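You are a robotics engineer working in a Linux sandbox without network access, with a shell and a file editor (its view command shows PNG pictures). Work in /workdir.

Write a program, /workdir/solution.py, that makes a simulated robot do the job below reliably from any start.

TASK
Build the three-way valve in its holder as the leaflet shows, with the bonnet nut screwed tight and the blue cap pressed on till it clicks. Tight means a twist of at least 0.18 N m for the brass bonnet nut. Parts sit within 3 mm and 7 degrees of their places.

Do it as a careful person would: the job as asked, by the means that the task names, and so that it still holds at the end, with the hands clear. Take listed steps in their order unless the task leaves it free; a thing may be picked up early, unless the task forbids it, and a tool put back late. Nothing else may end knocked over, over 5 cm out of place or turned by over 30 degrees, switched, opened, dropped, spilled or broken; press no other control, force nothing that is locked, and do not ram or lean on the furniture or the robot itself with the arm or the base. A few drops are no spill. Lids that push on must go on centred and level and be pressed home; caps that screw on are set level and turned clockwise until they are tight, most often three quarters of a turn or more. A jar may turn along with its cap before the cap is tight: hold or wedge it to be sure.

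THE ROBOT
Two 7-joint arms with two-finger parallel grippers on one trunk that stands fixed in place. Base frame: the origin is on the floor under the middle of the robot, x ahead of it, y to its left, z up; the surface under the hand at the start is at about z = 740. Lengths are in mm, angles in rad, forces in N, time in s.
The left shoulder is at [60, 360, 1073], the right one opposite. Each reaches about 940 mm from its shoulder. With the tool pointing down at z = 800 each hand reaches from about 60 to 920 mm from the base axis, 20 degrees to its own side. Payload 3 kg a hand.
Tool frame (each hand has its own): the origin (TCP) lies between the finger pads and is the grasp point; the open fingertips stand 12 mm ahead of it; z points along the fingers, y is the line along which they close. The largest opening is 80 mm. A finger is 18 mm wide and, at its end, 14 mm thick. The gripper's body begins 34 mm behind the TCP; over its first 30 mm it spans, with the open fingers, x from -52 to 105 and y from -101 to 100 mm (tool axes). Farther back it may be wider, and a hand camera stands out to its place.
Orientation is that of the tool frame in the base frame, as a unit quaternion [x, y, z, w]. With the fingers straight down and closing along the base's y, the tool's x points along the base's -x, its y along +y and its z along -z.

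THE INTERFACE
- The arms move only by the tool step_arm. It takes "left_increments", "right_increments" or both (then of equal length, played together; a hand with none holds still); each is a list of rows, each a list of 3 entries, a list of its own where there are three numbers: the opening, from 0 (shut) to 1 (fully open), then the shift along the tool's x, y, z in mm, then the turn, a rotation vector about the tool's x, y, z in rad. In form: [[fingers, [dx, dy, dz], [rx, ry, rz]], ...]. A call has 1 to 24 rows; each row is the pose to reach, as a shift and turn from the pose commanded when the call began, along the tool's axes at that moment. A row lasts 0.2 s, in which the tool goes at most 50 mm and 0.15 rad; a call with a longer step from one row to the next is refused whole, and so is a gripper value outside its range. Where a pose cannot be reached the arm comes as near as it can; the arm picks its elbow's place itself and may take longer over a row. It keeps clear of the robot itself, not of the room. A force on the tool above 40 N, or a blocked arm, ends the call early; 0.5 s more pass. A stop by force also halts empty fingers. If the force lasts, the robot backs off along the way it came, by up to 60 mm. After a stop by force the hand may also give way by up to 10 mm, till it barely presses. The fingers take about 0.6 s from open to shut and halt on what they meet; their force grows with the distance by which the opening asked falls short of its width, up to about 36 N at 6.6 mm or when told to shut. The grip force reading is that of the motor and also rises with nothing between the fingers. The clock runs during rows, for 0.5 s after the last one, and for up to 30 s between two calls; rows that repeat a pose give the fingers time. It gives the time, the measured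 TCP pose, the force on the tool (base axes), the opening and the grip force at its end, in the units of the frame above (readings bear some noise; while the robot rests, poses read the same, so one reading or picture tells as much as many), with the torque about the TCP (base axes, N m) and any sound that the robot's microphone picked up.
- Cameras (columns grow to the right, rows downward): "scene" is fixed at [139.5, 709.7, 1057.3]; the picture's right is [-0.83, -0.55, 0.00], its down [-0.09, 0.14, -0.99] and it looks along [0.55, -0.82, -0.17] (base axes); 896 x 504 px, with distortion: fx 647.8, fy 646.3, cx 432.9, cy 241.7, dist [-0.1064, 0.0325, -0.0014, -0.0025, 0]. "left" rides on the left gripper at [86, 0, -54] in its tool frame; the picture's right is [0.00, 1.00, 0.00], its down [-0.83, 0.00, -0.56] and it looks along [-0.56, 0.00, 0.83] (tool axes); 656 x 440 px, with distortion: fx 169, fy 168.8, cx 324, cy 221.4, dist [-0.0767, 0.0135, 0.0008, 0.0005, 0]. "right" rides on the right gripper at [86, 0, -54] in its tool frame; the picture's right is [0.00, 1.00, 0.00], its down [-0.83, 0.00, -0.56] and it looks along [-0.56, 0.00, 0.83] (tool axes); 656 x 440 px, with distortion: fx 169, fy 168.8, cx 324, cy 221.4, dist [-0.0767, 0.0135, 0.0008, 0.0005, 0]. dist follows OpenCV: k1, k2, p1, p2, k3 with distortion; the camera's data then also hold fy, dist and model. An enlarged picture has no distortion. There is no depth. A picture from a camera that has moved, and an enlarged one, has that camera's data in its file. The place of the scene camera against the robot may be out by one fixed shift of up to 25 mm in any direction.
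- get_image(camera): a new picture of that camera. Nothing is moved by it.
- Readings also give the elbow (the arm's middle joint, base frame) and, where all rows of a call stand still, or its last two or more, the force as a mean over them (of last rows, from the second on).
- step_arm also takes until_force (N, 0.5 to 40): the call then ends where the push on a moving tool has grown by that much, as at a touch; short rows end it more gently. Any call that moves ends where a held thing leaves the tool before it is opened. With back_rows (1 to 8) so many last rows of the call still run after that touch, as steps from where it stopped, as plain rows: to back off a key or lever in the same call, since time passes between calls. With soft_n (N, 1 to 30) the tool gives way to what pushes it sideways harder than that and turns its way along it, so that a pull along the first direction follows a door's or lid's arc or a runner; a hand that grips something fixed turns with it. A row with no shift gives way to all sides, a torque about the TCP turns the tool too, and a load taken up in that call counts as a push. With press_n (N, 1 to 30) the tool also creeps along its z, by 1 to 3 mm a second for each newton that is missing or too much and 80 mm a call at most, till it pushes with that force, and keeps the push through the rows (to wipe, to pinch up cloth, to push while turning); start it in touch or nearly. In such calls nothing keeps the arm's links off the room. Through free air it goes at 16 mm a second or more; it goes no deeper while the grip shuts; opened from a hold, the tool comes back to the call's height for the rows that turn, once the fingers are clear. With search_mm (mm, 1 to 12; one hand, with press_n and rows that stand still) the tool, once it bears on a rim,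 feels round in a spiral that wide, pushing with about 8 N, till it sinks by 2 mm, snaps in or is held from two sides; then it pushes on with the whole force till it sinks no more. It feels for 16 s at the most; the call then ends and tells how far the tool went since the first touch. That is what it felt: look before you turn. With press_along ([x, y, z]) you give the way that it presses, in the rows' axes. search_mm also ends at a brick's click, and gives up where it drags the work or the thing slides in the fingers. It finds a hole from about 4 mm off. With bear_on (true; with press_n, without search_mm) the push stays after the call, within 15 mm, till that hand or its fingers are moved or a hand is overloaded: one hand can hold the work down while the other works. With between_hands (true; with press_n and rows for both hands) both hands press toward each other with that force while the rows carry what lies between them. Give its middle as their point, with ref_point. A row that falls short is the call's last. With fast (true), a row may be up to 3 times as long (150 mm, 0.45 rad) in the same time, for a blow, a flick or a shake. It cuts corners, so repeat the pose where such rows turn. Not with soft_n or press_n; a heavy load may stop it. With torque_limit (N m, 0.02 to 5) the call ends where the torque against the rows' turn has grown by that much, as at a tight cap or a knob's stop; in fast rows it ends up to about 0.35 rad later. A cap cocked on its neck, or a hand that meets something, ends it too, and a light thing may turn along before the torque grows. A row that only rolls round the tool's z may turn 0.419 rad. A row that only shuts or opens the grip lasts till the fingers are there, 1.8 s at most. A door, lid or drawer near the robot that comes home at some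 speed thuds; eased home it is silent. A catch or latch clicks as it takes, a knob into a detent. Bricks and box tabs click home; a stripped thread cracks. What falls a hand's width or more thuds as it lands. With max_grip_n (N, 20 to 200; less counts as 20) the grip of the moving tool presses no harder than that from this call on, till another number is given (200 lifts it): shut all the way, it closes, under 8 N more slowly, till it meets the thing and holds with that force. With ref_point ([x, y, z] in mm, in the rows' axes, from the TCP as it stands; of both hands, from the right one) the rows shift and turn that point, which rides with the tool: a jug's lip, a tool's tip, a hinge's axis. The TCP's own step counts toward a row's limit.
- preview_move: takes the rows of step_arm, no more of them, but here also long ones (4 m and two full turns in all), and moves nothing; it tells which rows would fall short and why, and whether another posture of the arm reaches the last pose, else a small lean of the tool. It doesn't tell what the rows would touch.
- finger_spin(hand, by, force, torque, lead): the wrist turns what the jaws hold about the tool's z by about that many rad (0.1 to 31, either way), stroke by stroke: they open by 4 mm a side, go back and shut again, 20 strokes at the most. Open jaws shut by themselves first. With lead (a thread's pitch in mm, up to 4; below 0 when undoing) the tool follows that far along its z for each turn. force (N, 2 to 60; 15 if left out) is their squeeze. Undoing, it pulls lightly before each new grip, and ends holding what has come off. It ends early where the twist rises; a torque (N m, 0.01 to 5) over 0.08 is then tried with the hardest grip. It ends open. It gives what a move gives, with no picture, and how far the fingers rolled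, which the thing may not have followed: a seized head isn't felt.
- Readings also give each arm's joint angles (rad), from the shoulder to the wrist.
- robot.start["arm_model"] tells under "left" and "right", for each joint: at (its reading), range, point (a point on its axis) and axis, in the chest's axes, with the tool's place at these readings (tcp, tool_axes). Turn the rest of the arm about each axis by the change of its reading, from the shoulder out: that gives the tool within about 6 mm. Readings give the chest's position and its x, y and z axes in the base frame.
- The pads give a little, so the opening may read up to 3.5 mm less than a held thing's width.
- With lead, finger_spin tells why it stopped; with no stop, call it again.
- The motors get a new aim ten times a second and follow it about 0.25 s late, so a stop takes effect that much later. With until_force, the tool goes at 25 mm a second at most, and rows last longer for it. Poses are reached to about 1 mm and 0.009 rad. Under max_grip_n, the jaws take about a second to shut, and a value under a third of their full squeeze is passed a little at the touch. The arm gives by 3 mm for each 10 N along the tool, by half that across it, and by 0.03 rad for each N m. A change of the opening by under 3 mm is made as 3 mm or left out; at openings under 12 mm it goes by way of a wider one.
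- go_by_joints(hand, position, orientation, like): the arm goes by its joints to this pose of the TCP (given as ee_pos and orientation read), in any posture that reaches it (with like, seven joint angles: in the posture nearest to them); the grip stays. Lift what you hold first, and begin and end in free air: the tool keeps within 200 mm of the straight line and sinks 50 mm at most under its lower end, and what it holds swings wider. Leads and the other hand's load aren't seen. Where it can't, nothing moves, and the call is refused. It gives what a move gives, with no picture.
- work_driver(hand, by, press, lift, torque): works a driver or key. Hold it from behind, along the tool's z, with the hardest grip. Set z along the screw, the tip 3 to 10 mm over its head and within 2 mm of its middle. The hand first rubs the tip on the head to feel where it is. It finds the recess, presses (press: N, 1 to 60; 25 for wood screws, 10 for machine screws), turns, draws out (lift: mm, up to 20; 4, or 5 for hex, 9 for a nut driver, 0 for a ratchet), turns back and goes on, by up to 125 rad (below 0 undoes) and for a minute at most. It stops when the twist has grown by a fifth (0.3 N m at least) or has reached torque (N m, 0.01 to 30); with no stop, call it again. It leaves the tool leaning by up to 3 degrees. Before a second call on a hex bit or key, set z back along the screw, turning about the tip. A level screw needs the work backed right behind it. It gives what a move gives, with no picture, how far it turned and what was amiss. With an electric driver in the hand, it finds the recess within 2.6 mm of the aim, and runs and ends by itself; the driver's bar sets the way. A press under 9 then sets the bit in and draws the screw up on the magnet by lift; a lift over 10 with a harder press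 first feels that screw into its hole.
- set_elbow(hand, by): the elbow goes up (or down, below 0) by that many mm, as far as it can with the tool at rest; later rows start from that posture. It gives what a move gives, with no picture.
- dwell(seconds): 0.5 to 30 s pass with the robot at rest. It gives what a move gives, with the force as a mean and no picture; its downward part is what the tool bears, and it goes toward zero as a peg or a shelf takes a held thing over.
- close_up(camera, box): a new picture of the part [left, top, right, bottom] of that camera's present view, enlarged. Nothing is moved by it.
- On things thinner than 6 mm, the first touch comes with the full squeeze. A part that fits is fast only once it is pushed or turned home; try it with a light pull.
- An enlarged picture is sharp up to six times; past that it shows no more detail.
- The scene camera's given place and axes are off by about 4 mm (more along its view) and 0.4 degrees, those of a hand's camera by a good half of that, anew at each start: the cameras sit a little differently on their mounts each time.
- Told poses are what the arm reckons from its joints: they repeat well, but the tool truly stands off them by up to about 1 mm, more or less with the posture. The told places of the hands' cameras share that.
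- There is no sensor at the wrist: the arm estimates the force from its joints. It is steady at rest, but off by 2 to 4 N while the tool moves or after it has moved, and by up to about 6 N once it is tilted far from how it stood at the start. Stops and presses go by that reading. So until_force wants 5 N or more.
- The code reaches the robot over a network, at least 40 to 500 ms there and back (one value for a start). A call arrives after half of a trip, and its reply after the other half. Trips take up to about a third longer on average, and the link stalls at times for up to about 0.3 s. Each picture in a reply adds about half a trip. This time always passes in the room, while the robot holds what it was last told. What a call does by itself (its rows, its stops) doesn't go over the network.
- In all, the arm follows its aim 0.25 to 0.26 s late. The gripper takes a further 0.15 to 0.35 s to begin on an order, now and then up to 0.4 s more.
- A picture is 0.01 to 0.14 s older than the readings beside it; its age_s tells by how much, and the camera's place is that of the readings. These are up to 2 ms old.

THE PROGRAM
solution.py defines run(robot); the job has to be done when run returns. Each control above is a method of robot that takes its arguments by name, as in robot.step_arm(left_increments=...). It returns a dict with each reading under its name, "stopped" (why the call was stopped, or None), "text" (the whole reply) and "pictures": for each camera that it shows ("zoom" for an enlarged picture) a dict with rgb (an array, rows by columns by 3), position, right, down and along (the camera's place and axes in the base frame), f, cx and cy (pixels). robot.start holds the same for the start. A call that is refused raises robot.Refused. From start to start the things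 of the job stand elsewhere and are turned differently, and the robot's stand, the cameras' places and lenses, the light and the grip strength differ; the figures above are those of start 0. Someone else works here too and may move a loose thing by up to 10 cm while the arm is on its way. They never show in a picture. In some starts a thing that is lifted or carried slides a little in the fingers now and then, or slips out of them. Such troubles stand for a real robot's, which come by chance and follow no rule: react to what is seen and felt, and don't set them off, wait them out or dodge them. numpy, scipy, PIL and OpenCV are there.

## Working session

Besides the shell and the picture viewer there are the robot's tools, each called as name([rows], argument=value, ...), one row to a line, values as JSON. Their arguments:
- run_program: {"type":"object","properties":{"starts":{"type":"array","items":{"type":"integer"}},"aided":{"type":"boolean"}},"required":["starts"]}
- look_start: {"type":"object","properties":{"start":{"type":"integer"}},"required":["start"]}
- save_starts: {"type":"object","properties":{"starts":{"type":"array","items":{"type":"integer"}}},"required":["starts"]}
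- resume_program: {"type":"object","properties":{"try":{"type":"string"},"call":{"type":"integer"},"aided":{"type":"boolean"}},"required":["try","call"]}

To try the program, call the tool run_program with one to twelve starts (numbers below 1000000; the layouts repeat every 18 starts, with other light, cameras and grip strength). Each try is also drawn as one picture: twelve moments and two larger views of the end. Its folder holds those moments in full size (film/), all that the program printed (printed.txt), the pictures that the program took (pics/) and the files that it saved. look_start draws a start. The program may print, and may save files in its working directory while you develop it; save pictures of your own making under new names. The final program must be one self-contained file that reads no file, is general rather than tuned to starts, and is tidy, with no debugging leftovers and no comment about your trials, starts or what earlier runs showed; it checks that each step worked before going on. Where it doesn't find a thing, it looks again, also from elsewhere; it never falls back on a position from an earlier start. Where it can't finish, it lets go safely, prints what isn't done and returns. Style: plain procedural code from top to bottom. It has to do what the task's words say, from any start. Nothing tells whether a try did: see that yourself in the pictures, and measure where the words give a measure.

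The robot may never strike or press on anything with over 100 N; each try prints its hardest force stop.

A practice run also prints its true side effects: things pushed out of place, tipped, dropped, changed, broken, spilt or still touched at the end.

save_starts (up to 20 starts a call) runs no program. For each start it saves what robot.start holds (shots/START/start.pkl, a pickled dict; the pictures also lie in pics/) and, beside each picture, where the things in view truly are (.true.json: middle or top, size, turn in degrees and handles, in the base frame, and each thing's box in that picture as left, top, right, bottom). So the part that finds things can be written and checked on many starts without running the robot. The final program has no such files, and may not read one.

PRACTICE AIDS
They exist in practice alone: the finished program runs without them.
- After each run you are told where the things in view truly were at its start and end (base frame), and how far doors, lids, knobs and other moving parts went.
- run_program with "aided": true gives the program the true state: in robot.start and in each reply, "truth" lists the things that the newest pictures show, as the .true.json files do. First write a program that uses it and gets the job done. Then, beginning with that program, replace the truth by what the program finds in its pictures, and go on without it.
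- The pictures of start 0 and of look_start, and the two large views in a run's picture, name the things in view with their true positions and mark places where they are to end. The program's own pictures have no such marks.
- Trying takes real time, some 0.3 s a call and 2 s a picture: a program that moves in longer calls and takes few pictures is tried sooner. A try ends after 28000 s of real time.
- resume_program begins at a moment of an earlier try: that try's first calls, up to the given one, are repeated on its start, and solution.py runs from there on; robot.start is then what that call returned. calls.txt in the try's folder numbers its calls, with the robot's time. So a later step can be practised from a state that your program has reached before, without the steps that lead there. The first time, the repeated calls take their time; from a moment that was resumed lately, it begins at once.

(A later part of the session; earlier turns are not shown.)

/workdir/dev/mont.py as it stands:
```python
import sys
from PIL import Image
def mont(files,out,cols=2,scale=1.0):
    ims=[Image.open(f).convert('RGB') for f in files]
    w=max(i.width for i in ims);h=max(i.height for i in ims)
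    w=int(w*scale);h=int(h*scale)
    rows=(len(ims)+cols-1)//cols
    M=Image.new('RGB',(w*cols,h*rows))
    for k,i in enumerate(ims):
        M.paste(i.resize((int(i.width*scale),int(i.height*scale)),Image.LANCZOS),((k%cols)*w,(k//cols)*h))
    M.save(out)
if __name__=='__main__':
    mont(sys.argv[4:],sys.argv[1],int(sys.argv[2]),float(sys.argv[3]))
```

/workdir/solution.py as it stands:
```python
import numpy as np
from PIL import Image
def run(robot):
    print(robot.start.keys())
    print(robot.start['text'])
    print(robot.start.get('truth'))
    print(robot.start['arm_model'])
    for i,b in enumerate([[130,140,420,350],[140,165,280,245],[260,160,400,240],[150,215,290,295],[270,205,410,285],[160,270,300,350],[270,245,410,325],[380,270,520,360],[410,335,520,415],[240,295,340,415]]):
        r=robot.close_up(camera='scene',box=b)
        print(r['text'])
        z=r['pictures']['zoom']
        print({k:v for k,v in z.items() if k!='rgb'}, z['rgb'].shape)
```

View /tmp/a.png

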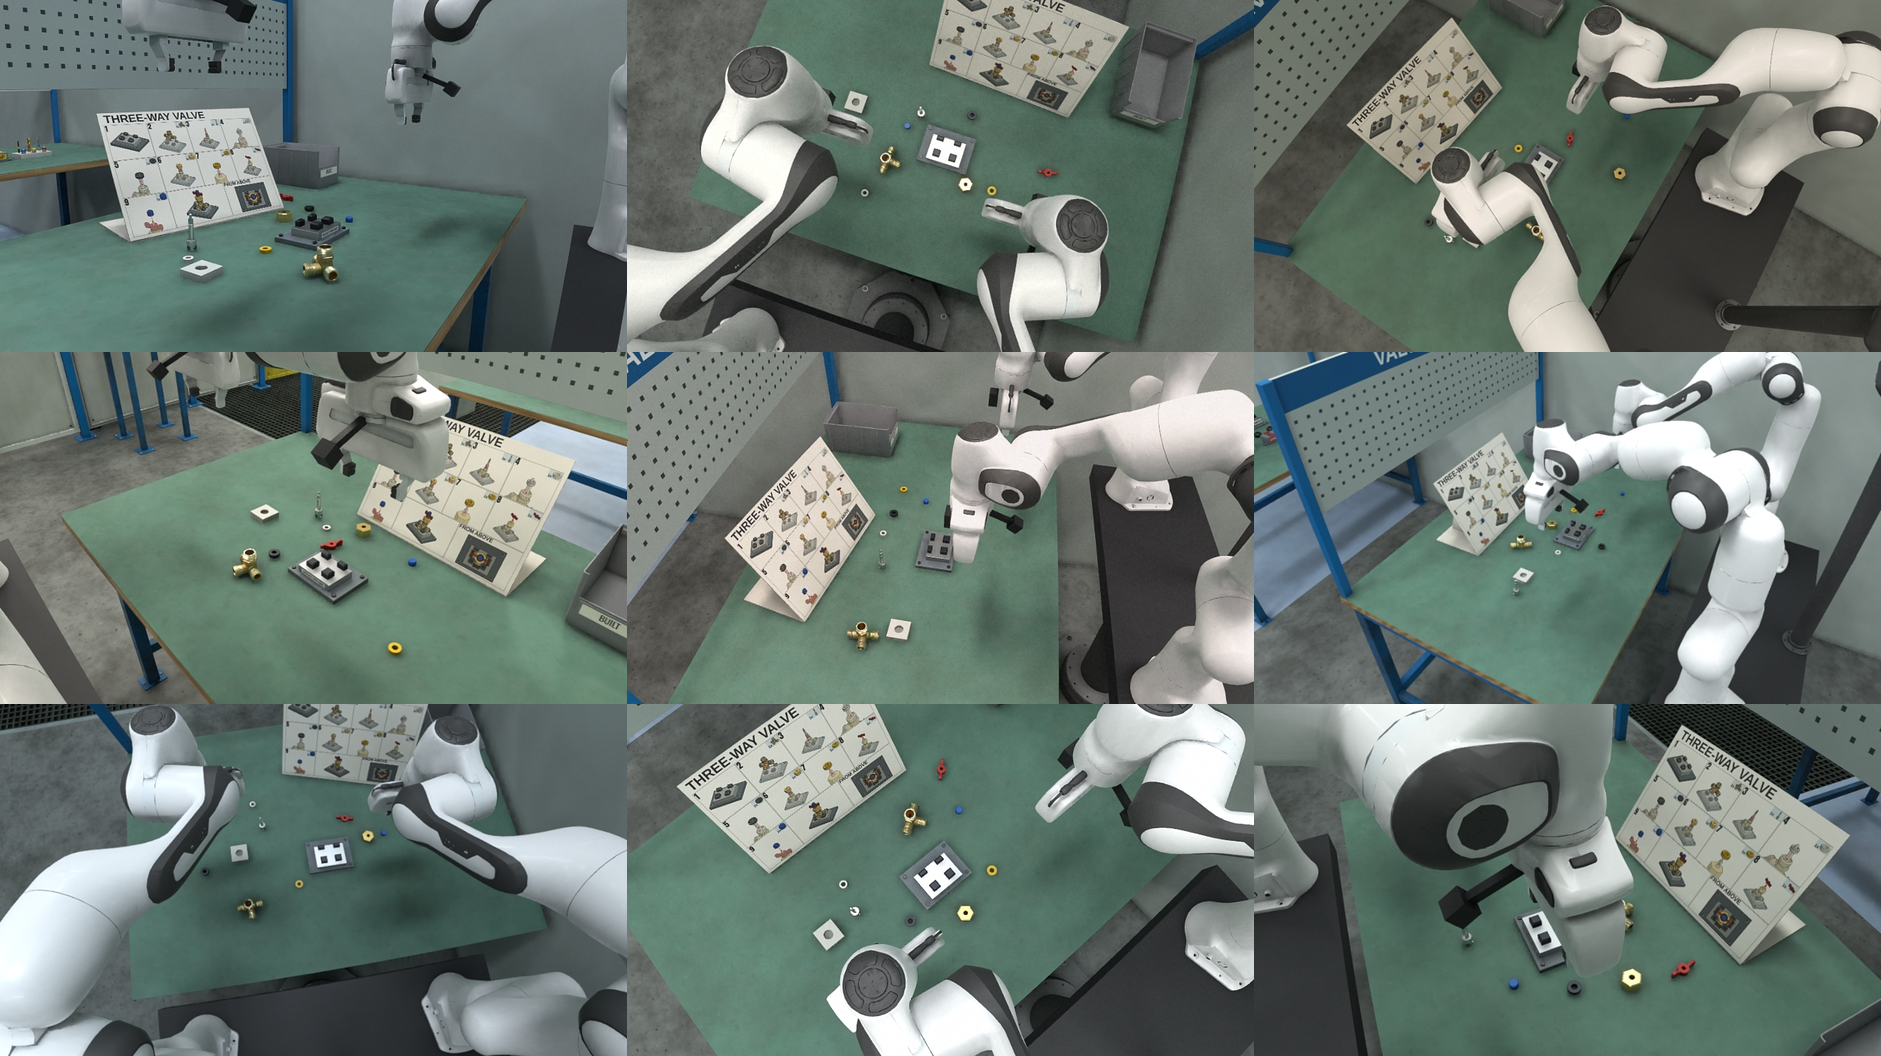

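View /tmp/b.png

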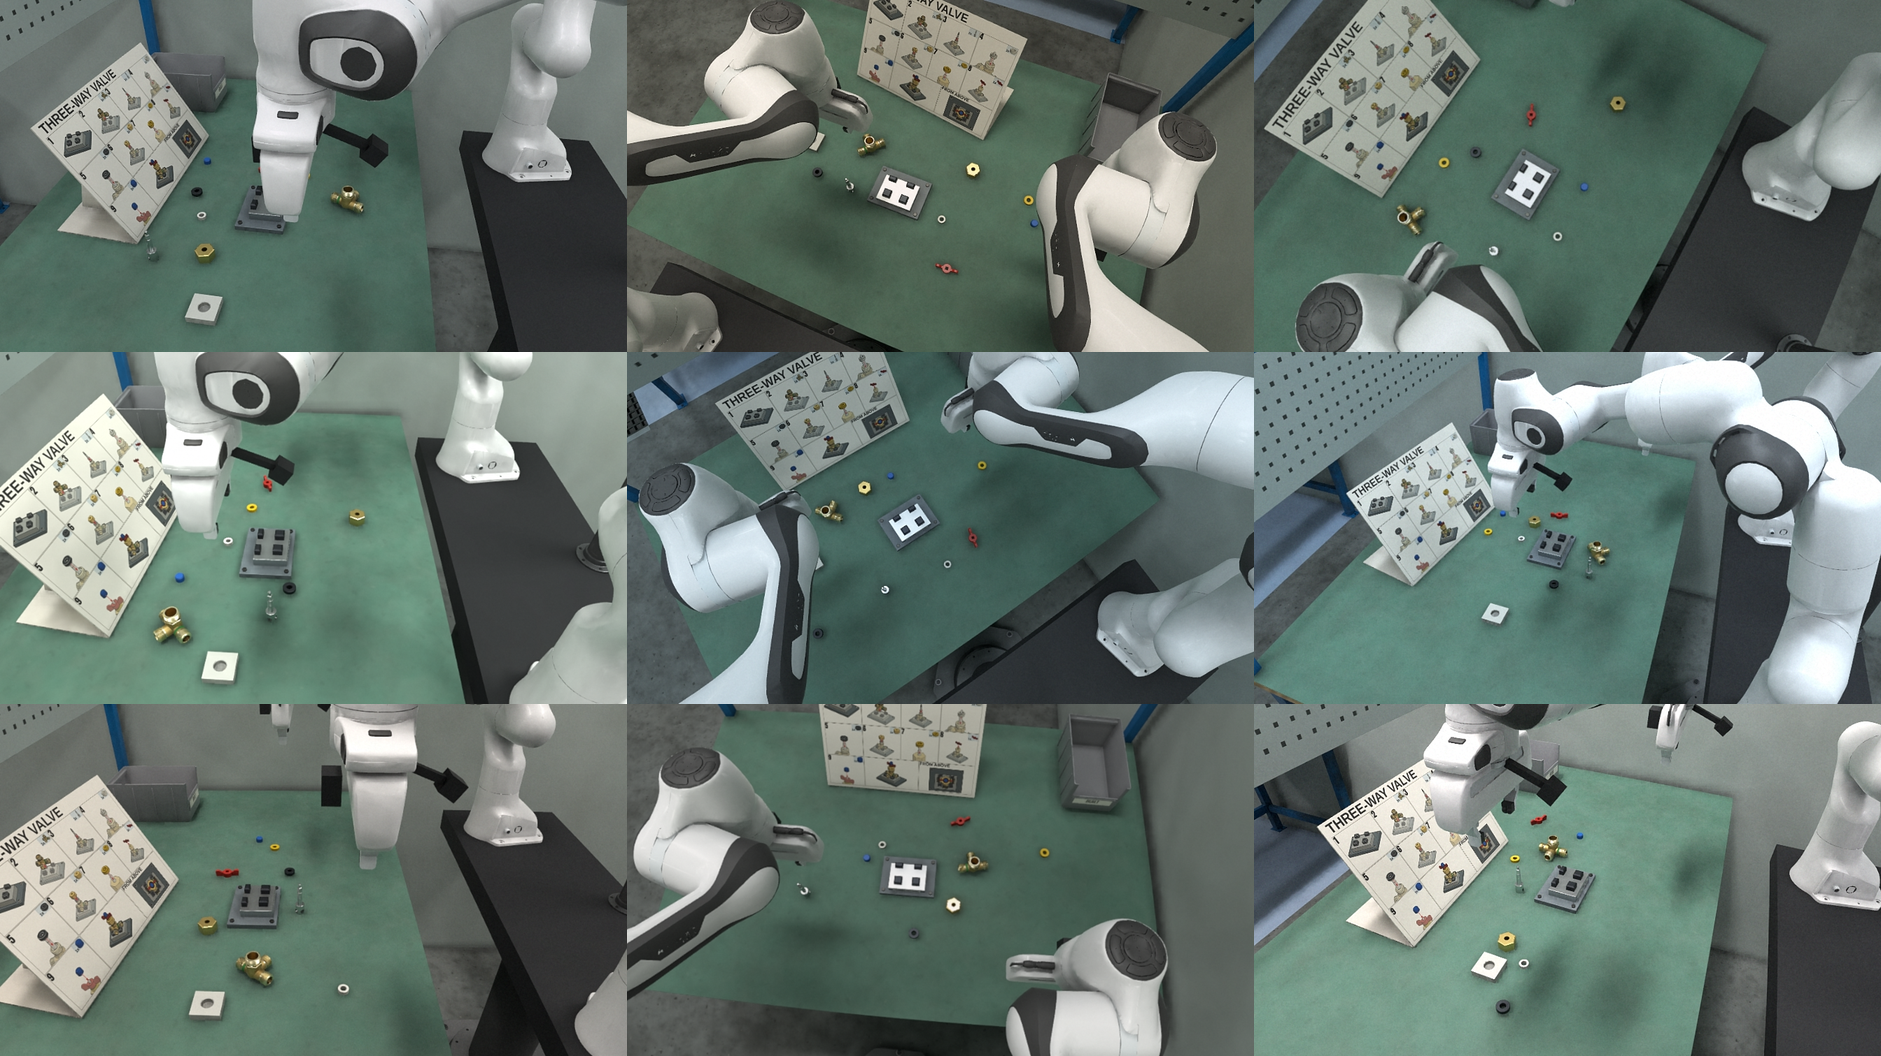

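View /workdir/runs/002_start0/film.png

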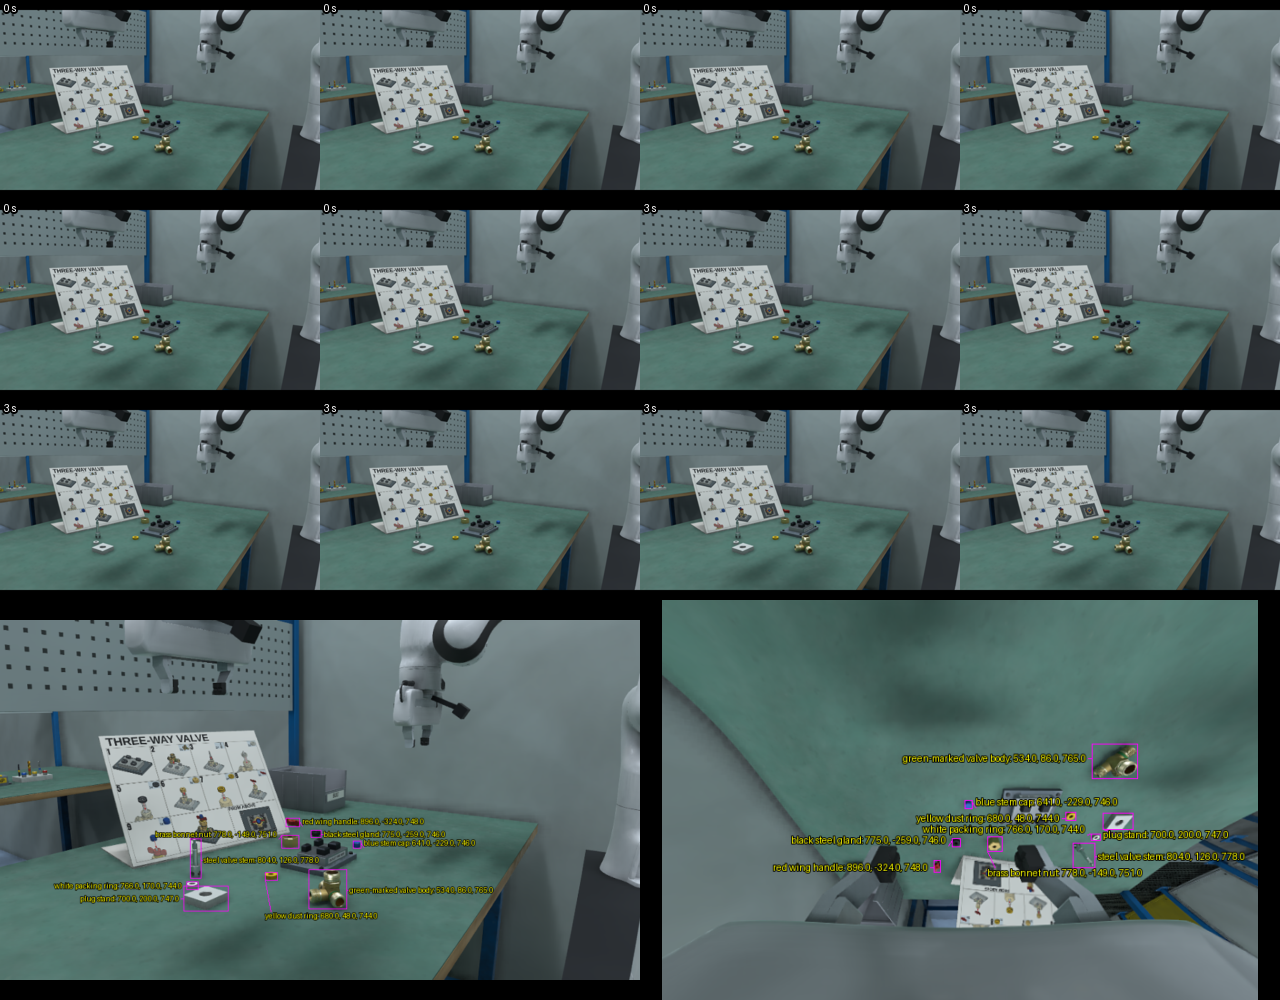

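```bash
cd /workdir; cat runs/002_start0/calls.txt; python3 -c "
import numpy,scipy,cv2,PIL;print(numpy.__version__,scipy.__version__,cv2.__version__,PIL.__version__)
import pickle
for s in range(18):
    d=pickle.load(open(f'shots/{s}/start.pkl','rb'))
    for c in ['left','right']:
        p=d['pictures'][c]; print(s,c,p['f'],p['fy'],p['cx'],p['cy'],p['dist'],p['position']-numpy.array(d[c+'_ee_pos']),p['along'],p['rgb'].shape,d[c+'_orientation'])
" | head -14; df -h . | tail -1
```

```text
1 0.2 s close_up
2 0.5 s close_up
3 0.8 s close_up
4 1.1 s close_up
5 1.4 s close_up
6 1.7 s close_up
7 2.0 s close_up
8 2.3 s close_up
9 2.6 s close_up
10 2.9 s close_up
2.3.5 1.16.1 4.12.0 12.3.0
0 left 169.0 168.8 324.0 221.4 [-0.0767  0.0135  0.0008  0.0005  0.    ] [-85.1  -0.4  54.9] [ 5.639e-01  1.000e-04 -8.259e-01] (440, 656, 3) [0.0, 1.0, 0.0, 0.0]
0 right 169.0 168.8 324.0 221.4 [-0.0767  0.0135  0.0008  0.0005  0.    ] [-85.3   0.7  54.8] [ 0.5636  0.0009 -0.826 ] (440, 656, 3) [0.0, 1.0, 0.0, 0.0]
1 left 169.0 168.8 324.0 221.4 [-0.0767  0.0135  0.0008  0.0005  0.    ] [-85.    0.1  55.3] [ 0.5626 -0.     -0.8267] (440, 656, 3) [0.0, 1.0, 0.0, 0.0]
1 right 169.0 168.8 324.0 221.4 [-0.0767  0.0135  0.0008  0.0005  0.    ] [-85.7   1.1  54.9] [ 0.5633  0.0009 -0.8263] (440, 656, 3) [0.0, 1.0, 0.0, 0.0]
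2 left 169.0 168.8 324.0 221.4 [-0.0767  0.0135  0.0008  0.0005  0.    ] [-85.5  -0.4  55. ] [ 5.619e-01 -3.000e-04 -8.272e-01] (440, 656, 3) [0.0, 1.0, 0.0, 0.0]
2 right 169.0 168.8 324.0 221.4 [-0.0767  0.0135  0.0008  0.0005  0.    ] [-85.2   0.1  54.9] [ 5.616e-01 -5.000e-04 -8.274e-01] (440, 656, 3) [0.0, 1.0, 0.0, 0.0]
3 left 169.0 168.8 324.0 221.4 [-0.0767  0.0135  0.0008  0.0005  0.    ] [-85.1   0.   55.3] [ 0.5627 -0.0011 -0.8266] (440, 656, 3) [0.0, 1.0, 0.0, 0.0]
3 right 169.0 168.8 324.0 221.4 [-0.0767  0.0135  0.0008  0.0005  0.    ] [-86.1   0.9  55.1] [ 5.621e-01 -3.000e-04 -8.271e-01] (440, 656, 3) [0.0, 1.0, 0.0, 0.0]
4 left 169.0 168.8 324.0 221.4 [-0.0767  0.0135  0.0008  0.0005  0.    ] [-85.7  -0.8  55.5] [ 0.562  -0.0011 -0.8271] (440, 656, 3) [0.0, 1.0, 0.0, 0.0]
4 right 169.0 168.8 324.0 221.4 [-0.0767  0.0135  0.0008  0.0005  0.    ] [-84.4   0.   55.2] [ 0.5616 -0.0012 -0.8274] (440, 656, 3) [-0.001, 1.0, -0.001, 0.0]
5 left 169.0 168.8 324.0 221.4 [-0.0767  0.0135  0.0008  0.0005  0.    ] [-85.4   0.1  55.5] [ 0.5617 -0.0011 -0.8273] (440, 656, 3) [0.0, 1.0, 0.0, 0.0]
5 right 169.0 168.8 324.0 221.4 [-0.0767  0.0135  0.0008  0.0005  0.    ] [-85.5   0.8  54.8] [ 5.624e-01 -7.000e-04 -8.269e-01] (440, 656, 3) [0.0, 1.0, 0.0, 0.001]
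6 left 169.0 168.8 324.0 221.4 [-0.0767  0.0135  0.0008  0.0005  0.    ] [-86.1   0.2  54.9] [ 0.5632 -0.0011 -0.8263] (440, 656, 3) [0.0, 1.0, 0.0, 0.0]
/dev/vda        252G  1.4G   80G   2% /
```

```bash
cd /workdir; cat > dev/xlib.py <<'EOF'
import numpy as np, cv2, pickle, time
from scipy.spatial.transform import Rotation as Rot
S={}
def down(yaw):
    return Rot.from_euler('z',yaw).as_matrix()@np.diag([-1.,1,-1])
def note(r):
    S['r']=r
    return r
def pose(h):
    r=S['r']
    return np.array(r[h+'_ee_pos'],float),Rot.from_quat(r[h+'_orientation']).as_matrix()
def rows_to(h,p,R,grip,step=40,rstep=0.14,hold=0):
    p0,R0=pose(h)
    d=R0.T@(np.array(p,float)-p0); w=Rot.from_matrix(R0.T@R).as_rotvec()
    n=int(max(1,np.ceil(np.linalg.norm(d)/step),np.ceil(np.linalg.norm(w)/rstep)))
    m=min(n,24-hold)
    rows=[[grip,list(map(float,d*k/n)),list(map(float,w*k/n))] for k in range(1,m+1)]
    return rows+[rows[-1]]*hold, m==n
def move(robot,h,p,R,grip=1.0,step=40,hold=0,**kw):
    while True:
        rows,done=rows_to(h,p,R,grip,step,hold=hold)
        r=note(robot.step_arm(**{h+'_increments':rows},**kw))
        if r['stopped']: print('STOP',r['stopped'])
        if done or r['stopped']: return r
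def project(c,P):
    d=np.atleast_2d(P)-c['position']
    x=d@c['right']/(d@c['along']);y=d@c['down']/(d@c['along'])
    if 'dist' in c:
        k1,k2,p1,p2,k3=c['dist'];r2=x*x+y*y;s=1+k1*r2+k2*r2*r2
        x,y=x*s+2*p1*x*y+p2*(r2+2*x*x),y*s+p1*(r2+2*y*y)+2*p2*x*y
    return np.stack([c['f']*x+c['cx'],c.get('fy',c['f'])*y+c['cy']],-1)
def zoom_at(robot,h,P,k=6):
    c=robot.get_image(camera=h)['pictures'][h]
    u,v=project(c,P)[0]
    w,hh=656/k/2,440/k/2
    r=robot.close_up(camera=h,box=[u-w,v-hh,u+w,v+hh])
    return r['pictures']['zoom']
EOF
cat > dev/x1.py <<'EOF'
def run(robot):
    note(robot.start)
    T={t['name']:t for t in robot.start['truth']}
    t0=time.time()
    r=move(robot,'right',[600,-100,900],down(0))
    print(r['text'],r['pictures'].keys(),time.time()-t0)
    r=move(robot,'right',[600,-100,900],down(0))
    print(r['text'],time.time()-t0)
    z=zoom_at(robot,'right',[640,-90,760],2.5)
    print({k:v for k,v in z.items() if k!='rgb'},z['rgb'].shape,time.time()-t0)
    r=robot.close_up(camera='right',box=[270,200,390,320]); z=r['pictures']['zoom']
    print(r['text'],{k:v for k,v in z.items() if k!='rgb'},z['rgb'].shape,time.time()-t0)
    r=robot.close_up(camera='right',box=[300,200,340,240]); z=r['pictures']['zoom']
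    print(r['text'],{k:v for k,v in z.items() if k!='rgb'},z['rgb'].shape,time.time()-t0)
    r=robot.close_up(camera='right',box=[200,220,450,390]); z=r['pictures']['zoom']
    print(r['text'],{k:v for k,v in z.items() if k!='rgb'},z['rgb'].shape,time.time()-t0)
    print(r.keys())
    # leaflet
    R=down(0)@Rot.from_euler('y',-0.3).as_matrix()
    print(R)
    move(robot,'right',[800,-100,950],R)
    robot.get_image(camera='right')
    move(robot,'right',[800,0,950],R)
    robot.get_image(camera='right')
EOF
cat dev/xlib.py dev/x1.py > solution.py
```

```text
(no output)
```

run_program(starts=[0], aided=true)

```text
start 0: the program ran to its end; ended at 9 s after 11 calls; force stops 0; side effects: none; picture: runs/003_start0/film.png
truly, at the start (base frame, mm): green-marked valve body middle [534.0, 86.0, 765.0], turned 141.0 degrees; steel valve stem middle [804.0, 126.0, 778.0], turned -88.0 degrees; white packing ring middle [766.0, 170.0, 744.0], turned 7.0 degrees; black steel gland middle [775.0, -259.0, 746.0], turned -145.0 degrees; yellow dust ring middle [680.0, 48.0, 744.0], turned -59.0 degrees; red wing handle middle [896.0, -324.0, 748.0], turned 165.0 degrees; brass bonnet nut middle [778.0, -149.0, 751.0], turned 55.0 degrees; blue stem cap middle [641.0, -229.0, 746.0], turned 50.0 degrees; plug stand middle [700.0, 200.0, 747.0], turned -90.0 degrees
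truly, at the end (base frame, mm): green-marked valve body middle [534.0, 86.0, 765.0], turned 141.0 degrees; steel valve stem middle [804.0, 126.0, 778.0], turned -88.0 degrees; white packing ring middle [766.0, 170.0, 744.0], turned 7.0 degrees; black steel gland middle [775.0, -259.0, 746.0], turned -145.0 degrees; yellow dust ring middle [680.0, 48.0, 744.0], turned -59.0 degrees; red wing handle middle [896.0, -324.0, 748.0], turned 165.0 degrees; brass bonnet nut middle [778.0, -149.0, 751.0], turned 55.0 degrees; blue stem cap middle [641.0, -229.0, 746.0], turned 50.0 degrees; leaflet middle [984.0, -54.0, 873.0], turned -103.0 degrees; plug stand middle [700.0, 200.0, 747.0], turned -90.0 degrees
271, 0.384, 0.185, 2.026, -0.103, 0.742, 0.52]
right_elbow: [243.0, -293.0, 1335.0]
right joints allow a turn about the tool's z of: [1.745, -4.712]
chest position: [-0.1, -0.2, 1072.9]
chest axes: [[1.0, 0.0, 0.0001], [0.0, 1.0, 0.0001], [-0.0001, -0.0001, 1.0]] dict_keys([]) 0.4239494800567627
t: 2.8
left_ee_pos: [640.6, 257.2, 1092.8]
left_orientation: [0.0, 1.0, 0.0, 0.0]
left_ft_force: [-0.1, -0.3, -1.1]
left_moment: [0.12, -0.12, 0.0]
left_width: 80.0
left_gripper_force: 0.0
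left_joint angles: [0.112, 0.11, 0.066, 1.873, -0.009, 1.159, 0.182]
left_elbow: [174.9, 341.9, 1378.0]
right_ee_pos: [600.1, -100.5, 900.5]
right_orientation: [0.0, 1.0, 0.0, 0.0]
right_ft_force: [0.4, -1.3, 0.6]
right_moment: [0.16, -0.01, 0.01]
right_width: 80.0
right_gripper_force: 0.1
right_joint angles: [0.269, 0.38, 0.185, 2.03, -0.101, 0.738, 0.517]
right_elbow: [241.9, -294.2, 1336.1]
right joints allow a turn about the tool's z of: [1.745, -4.712]
chest position: [0.0, -0.1, 1072.9]
chest axes: [[1.0, 0.0, 0.0], [0.0, 1.0, 0.0], [0.0, 0.0, 1.0]] 0.6255595684051514
{'position': array([515.2, -99.8, 955.4]), 'right': array([-7.e-04,  1.e+00, -3.e-04]), 'down': array([0.8261, 0.0009, 0.5636]), 'along': array([ 5.636e-01,  1.000e-04, -8.261e-01]), 'f': 394.4, 'cx': 308.9, 'cy': 235.6, 'age_s': 0.044} (444, 656, 3) 1.6201233863830566
3.58 times; it has an f, cx and cy of its own {'position': array([515.2, -99.8, 955.4]), 'right': array([-8.e-04,  1.e+00, -4.e-04]), 'down': array([0.8261, 0.0009, 0.5636]), 'along': array([ 5.636e-01,  1.000e-04, -8.261e-01]), 'f': 604.7, 'cx': 305.5, 'cy': 77.7, 'age_s': 0.043} (444, 656, 3) 2.03041410446167
11.07 times; it has an f, cx and cy of its own {'position': array([515.2, -99.8, 955.4]), 'right': array([-8.e-04,  1.e+00, -4.e-04]), 'down': array([0.8261, 0.0009, 0.5636]), 'along': array([ 5.636e-01,  1.000e-04, -8.261e-01]), 'f': 1870.2, 'cx': 372.3, 'cy': 237.3, 'age_s': 0.032} (444, 656, 3) 2.4344499111175537
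2.36 times; it has an f, cx and cy of its own {'position': array([515.2, -99.8, 955.4]), 'right': array([-8.e-04,  1.e+00, -4.e-04]), 'down': array([0.8261, 0.0009, 0.5636]), 'along': array([ 5.636e-01,  1.000e-04, -8.261e-01]), 'f': 399.1, 'cx': 325.9, 'cy': 3.4, 'age_s': 0.031} (444, 656, 3) 2.945446729660034
dict_keys(['stopped', 'text', '2.36 times; it has an f, cx and cy of its own', 'truth', 'pictures'])
[[-0.95533649  0.          0.29552021]
 [ 0.          1.          0.        ]
 [-0.29552021  0.         -0.95533649]]
```

```bash
cd /workdir; head -22 runs/003_start0/printed.txt; cd runs/003_start0/pics; ls; python3 /workdir/dev/mont.py /tmp/a.png 3 1 00[1-9]*.png 01*.png 2>/dev/null || python3 /workdir/dev/mont.py /tmp/a.png 3 1 00[1-9]*.png
```

```text
t: 1.9
left_ee_pos: [640.5, 257.1, 1093.0]
left_orientation: [0.0, 1.0, 0.0, 0.001]
left_ft_force: [-0.1, -0.3, -0.9]
left_moment: [0.07, -0.1, -0.01]
left_width: 80.0
left_gripper_force: 0.1
left_joint angles: [0.112, 0.11, 0.066, 1.873, -0.009, 1.157, 0.182]
left_elbow: [174.9, 341.9, 1378.0]
right_ee_pos: [599.8, -99.3, 899.9]
right_orientation: [0.0, 1.0, -0.001, -0.001]
right_ft_force: [0.2, -1.9, -0.6]
right_moment: [0.19, 0.03, 0.02]
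right_width: 80.0
right_gripper_force: 0.0
right_joint angles: [0.271, 0.384, 0.185, 2.026, -0.103, 0.742, 0.52]
right_elbow: [243.0, -293.0, 1335.0]
right joints allow a turn about the tool's z of: [1.745, -4.712]
chest position: [-0.1, -0.2, 1072.9]
chest axes: [[1.0, 0.0, 0.0001], [0.0, 1.0, 0.0001], [-0.0001, -0.0001, 1.0]] dict_keys([]) 0.4239494800567627
t: 2.8
left_ee_pos: [640.6, 257.2, 1092.8]
000_left.json
000_left.png
000_right.json
000_right.png
000_scene.json
000_scene.png
003_right.json
003_right.png
004_zoom.json
004_zoom.png
005_zoom.json
005_zoom.png
006_zoom.json
006_zoom.png
007_zoom.json
007_zoom.png
010_right.json
010_right.png
012_right.json
012_right.png
```

View /tmp/a.png

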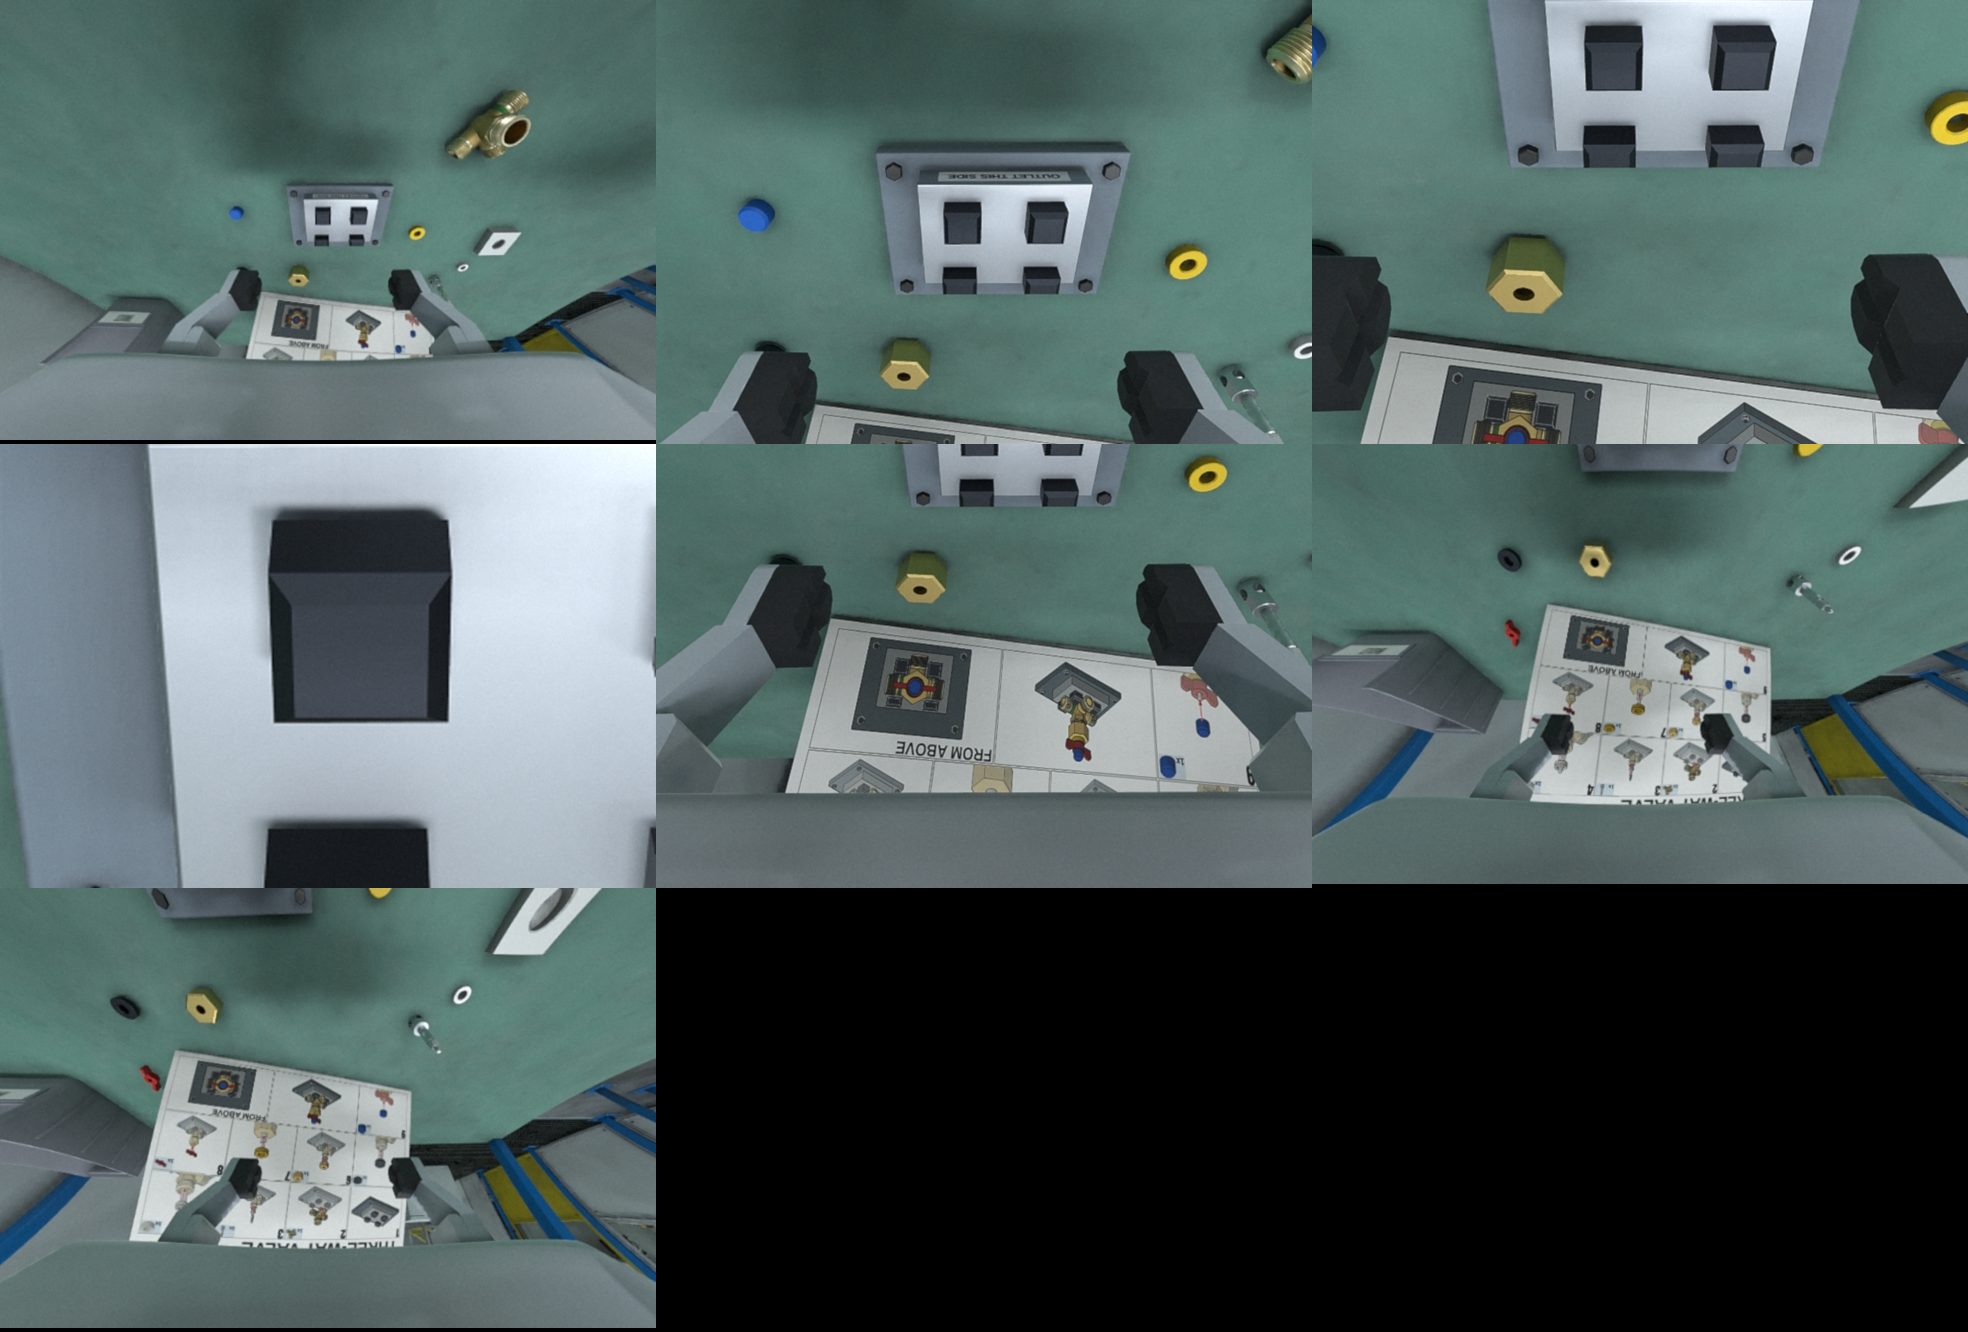

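```bash
cd /workdir; cat >> dev/xlib.py <<'EOF'
def zoom(robot,h,P,k=6):
    p,R=pose(h)
    c=dict(position=p+R@[85.5,0,-55],right=R@[0,1,0],down=R@[-.8268,0,-.5625],along=R@[-.5625,0,.8268],f=169.,fy=168.8,cx=324.,cy=221.4,dist=[-0.0767,0.0135,0.0008,0.0005,0])
    u,v=project(c,P)[0]
    w,hh=656/k/2,440/k/2
    r=robot.close_up(camera=h,box=[u-w,v-hh,u+w,v+hh])
    z=r['pictures']['zoom']
    S.setdefault('shots',[]).append((h,z,{k:v for k,v in S['r'].items() if k!='pictures'},P))
    return z
def save():
    pickle.dump(S['shots'],open('shots.pkl','wb'))
EOF
cat > dev/x1.py <<'EOF'
def run(robot):
    note(robot.start)
    T={t['name'].split()[-1] if 'ring' not in t['name'] else t['name'].split()[1]:t for t in robot.start['truth']}
    R=down(-0.2)@Rot.from_euler('y',-0.5).as_matrix()
    move(robot,'right',[925,-95,1010],R)
    robot.get_image(camera='right')
    zoom(robot,'right',[976,-105,940],4)
    zoom(robot,'right',[976,-105,940],6)
    zoom(robot,'right',[976,-135,970],6)
    zoom(robot,'right',[970,-205,940],4)
    move(robot,'right',[600,-300,1000],down(0))
    c=np.array(T['stem']['centre'])
    r=move(robot,'left',[c[0],c[1],900],down(0))
    print(r['text'])
    for yaw in [90,0,-90,-180]:
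        y=np.radians(yaw)
        r=move(robot,'left',[c[0],c[1],860],down(y))
        r=move(robot,'left',[c[0],c[1],800],down(y))
        zoom(robot,'left',c-[0,0,5],4.5)
        r=move(robot,'left',[c[0],c[1],860],down(y))
        print(r['left_ee_pos'],r['left_joint angles'],r['text'].split('\n')[9:10])
    r=move(robot,'left',[c[0],c[1],860],down(-1.5))
    for n,zz in [('packing',765),('dust',765),('body',810)]:
        c=np.array(T[n]['centre'])
        r=move(robot,'left',[c[0],c[1],880],down(-0.5))
        r=move(robot,'left',[c[0],c[1],zz+20*(n=='packing')],down(-0.5))
        zoom(robot,'left',c,6 if n!='body' else 4)
        r=move(robot,'left',[c[0],c[1],880],down(-0.5))
    move(robot,'left',[500,300,950],down(0))
    for n,zz in [('nut',775),('gland',765),('cap',765)]:
        c=np.array(T[n]['centre'])
        r=move(robot,'right',[c[0],c[1],880],down(0))
        r=move(robot,'right',[c[0],c[1],zz],down(0))
        zoom(robot,'right',c,6)
        r=move(robot,'right',[c[0],c[1],880],down(0))
    c=np.array(T['handle']['centre'])
    r=move(robot,'right',[c[0]-30,c[1],880],down(-0.7))
    r=move(robot,'right',[c[0]-20,c[1],790],down(-0.7))
    print(r['text'])
    zoom(robot,'right',c,6)
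    r=move(robot,'right',[c[0]-30,c[1],880],down(-0.7))
    r=move(robot,'right',[600,-300,880],down(0))
    for g in [1,0.5,0.25,0]:
        r=move(robot,'right',[600,-300,880],down(0),grip=g,hold=6)
        print(g,r['right_width'],r['right_gripper_force'])
        p,R=pose('right')
        zoom(robot,'right',p+R@[0,g*40,0],6)
    save()
EOF
cat dev/xlib.py dev/x1.py > solution.py
```

```text
(no output)
```

run_program(starts=[0], aided=true)

```text
start 0: the program ran to its end; ended at 84 s after 63 calls; force stops 0; side effects: none; picture: runs/004_start0/film.png
truly, at the start (base frame, mm): green-marked valve body middle [534.0, 86.0, 765.0], turned 141.0 degrees; steel valve stem middle [804.0, 126.0, 778.0], turned -88.0 degrees; white packing ring middle [766.0, 170.0, 744.0], turned 7.0 degrees; black steel gland middle [775.0, -259.0, 746.0], turned -145.0 degrees; yellow dust ring middle [680.0, 48.0, 744.0], turned -59.0 degrees; red wing handle middle [896.0, -324.0, 748.0], turned 165.0 degrees; brass bonnet nut middle [778.0, -149.0, 751.0], turned 55.0 degrees; blue stem cap middle [641.0, -229.0, 746.0], turned 50.0 degrees; plug stand middle [700.0, 200.0, 747.0], turned -90.0 degrees
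truly, at the end (base frame, mm): green-marked valve body middle [534.0, 86.0, 765.0], turned 141.0 degrees; steel valve stem middle [804.0, 126.0, 778.0], turned -88.0 degrees; white packing ring middle [766.0, 170.0, 744.0], turned 7.0 degrees; black steel gland middle [775.0, -259.0, 746.0], turned -145.0 degrees; yellow dust ring middle [680.0, 48.0, 744.0], turned -59.0 degrees; red wing handle middle [896.0, -324.0, 748.0], turned 165.0 degrees; brass bonnet nut middle [778.0, -149.0, 751.0], turned 55.0 degrees; blue stem cap middle [641.0, -229.0, 746.0], turned 50.0 degrees; plug stand middle [700.0, 200.0, 747.0], turned -90.0 degrees
t: 10.5
left_ee_pos: [804.1, 125.9, 900.5]
left_orientation: [0.0, 1.0, 0.0, 0.0]
left_ft_force: [-1.6, -0.4, -0.8]
left_moment: [0.12, -0.19, 0.08]
left_width: 80.0
left_gripper_force: 0.0
left_joint angles: [0.258, 0.967, 0.08, 1.014, -0.073, 1.162, 0.333]
left_elbow: [355.1, 274.9, 1185.1]
right_ee_pos: [599.9, -299.7, 1000.3]
right_orientation: [0.001, 1.0, -0.002, 0.001]
right_ft_force: [0.2, -0.6, 2.7]
right_moment: [0.03, -0.04, -0.08]
right_width: 80.0
right_gripper_force: 0.0
right_joint angles: [-0.023, 0.068, 0.138, 2.178, -0.016, 0.895, 0.126]
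right_elbow: [162.9, -350.9, 1383.0]
left joints allow a turn about the tool's z of: [4.189, -1.92]
chest position: [0.2, -0.2, 1072.9]
chest axes: [[1.0, -0.0001, -0.0001], [0.0001, 1.0, 0.0], [0.0001, 0.0, 1.0]]
[803.9, 125.5, 858.9] [0.403, 1.026, -0.169, 1.028, 0.161, 1.098, 1.81] ['right_ee_pos: [600.0, -299.4, 1000.5]']
[803.4, 125.7, 859.6] [0.262, 1.018, 0.075, 1.031, -0.073, 1.094, 0.332] ['right_ee_pos: [600.0, -299.3, 1000.6]']
[803.8, 125.5, 858.9] [0.129, 1.049, 0.311, 1.011, -0.293, 1.122, -1.154] ['right_ee_pos: [600.0, -299.3, 1000.5]']
[803.6, 126.2, 859.3] [0.021, 1.091, 0.515, 1.005, -0.499, 1.157, -2.646] ['right_ee_pos: [599.8, -299.2, 1000.7]']
t: 70.2
left_ee_pos: [499.1, 299.3, 951.3]
left_orientation: [-0.001, 1.0, 0.003, 0.001]
left_ft_force: [-0.1, -0.3, -2.1]
left_moment: [0.23, -0.17, 0.04]
left_width: 80.0
left_gripper_force: 0.1
left_joint angles: [0.086, -0.122, 0.054, 2.557, 0.002, 0.705, 0.14]
left_elbow: [102.9, 351.9, 1397.1]
right_ee_pos: [866.2, -325.0, 858.8]
right_orientation: [0.344, 0.939, 0.0, -0.001]
right_ft_force: [0.9, 0.3, 0.4]
right_moment: [-0.03, -0.06, -0.07]
right_width: 80.0
right_gripper_force: 0.0
right_joint angles: [0.042, 1.34, 0.002, 0.44, -0.002, 1.363, 0.745]
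right_elbow: [386.1, -346.0, 1065.0]
right hand out of reach, approached as far as the arm can: row 1 (row 1: the arm is stretched; short by 10.0 mm and 0.0 rad)
right joints allow a turn about the tool's z of: [1.396, -4.363]
chest position: [0.0, -0.1, 1072.9]
chest axes: [[1.0, 0.0, 0.0], [0.0, 1.0, 0.0], [0.0, 0.0, 1.0]]
1 80.0 0.1
0.5 40.1 0.0
0.25 19.9 0.1
0 0.0 27.8
```

```bash
cd /workdir/runs/004_start0; ls . pics | head -60 | tr '\n' ' '; cd pics; Z=($(ls *zoom.png)); python3 /workdir/dev/mont.py /tmp/a.png 3 1 ${Z[@]:0:9}; python3 /workdir/dev/mont.py /tmp/b.png 3 1 ${Z[@]:9:12}
```

```text
.: calls.txt film film.png pics printed.txt shots.pkl solution.py  pics: 000_left.json 000_left.png 000_right.json 000_right.png 000_scene.json 000_scene.png 002_right.json 002_right.png 003_zoom.json 003_zoom.png 004_zoom.json 004_zoom.png 005_zoom.json 005_zoom.png 006_zoom.json 006_zoom.png 013_zoom.json 013_zoom.png 018_zoom.json 018_zoom.png 023_zoom.json 023_zoom.png 028_zoom.json 028_zoom.png 034_zoom.json 034_zoom.png 039_zoom.json 039_zoom.png 044_zoom.json 044_zoom.png 050_zoom.json 050_zoom.png 055_zoom.json 055_zoom.png 059_zoom.json 059_zoom.png 064_zoom.json 064_zoom.png 069_zoom.json 069_zoom.png 071_zoom.json 071_zoom.png 074_zoom.json 074_zoom.png 076_zoom.json 076_zoom.png 
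```

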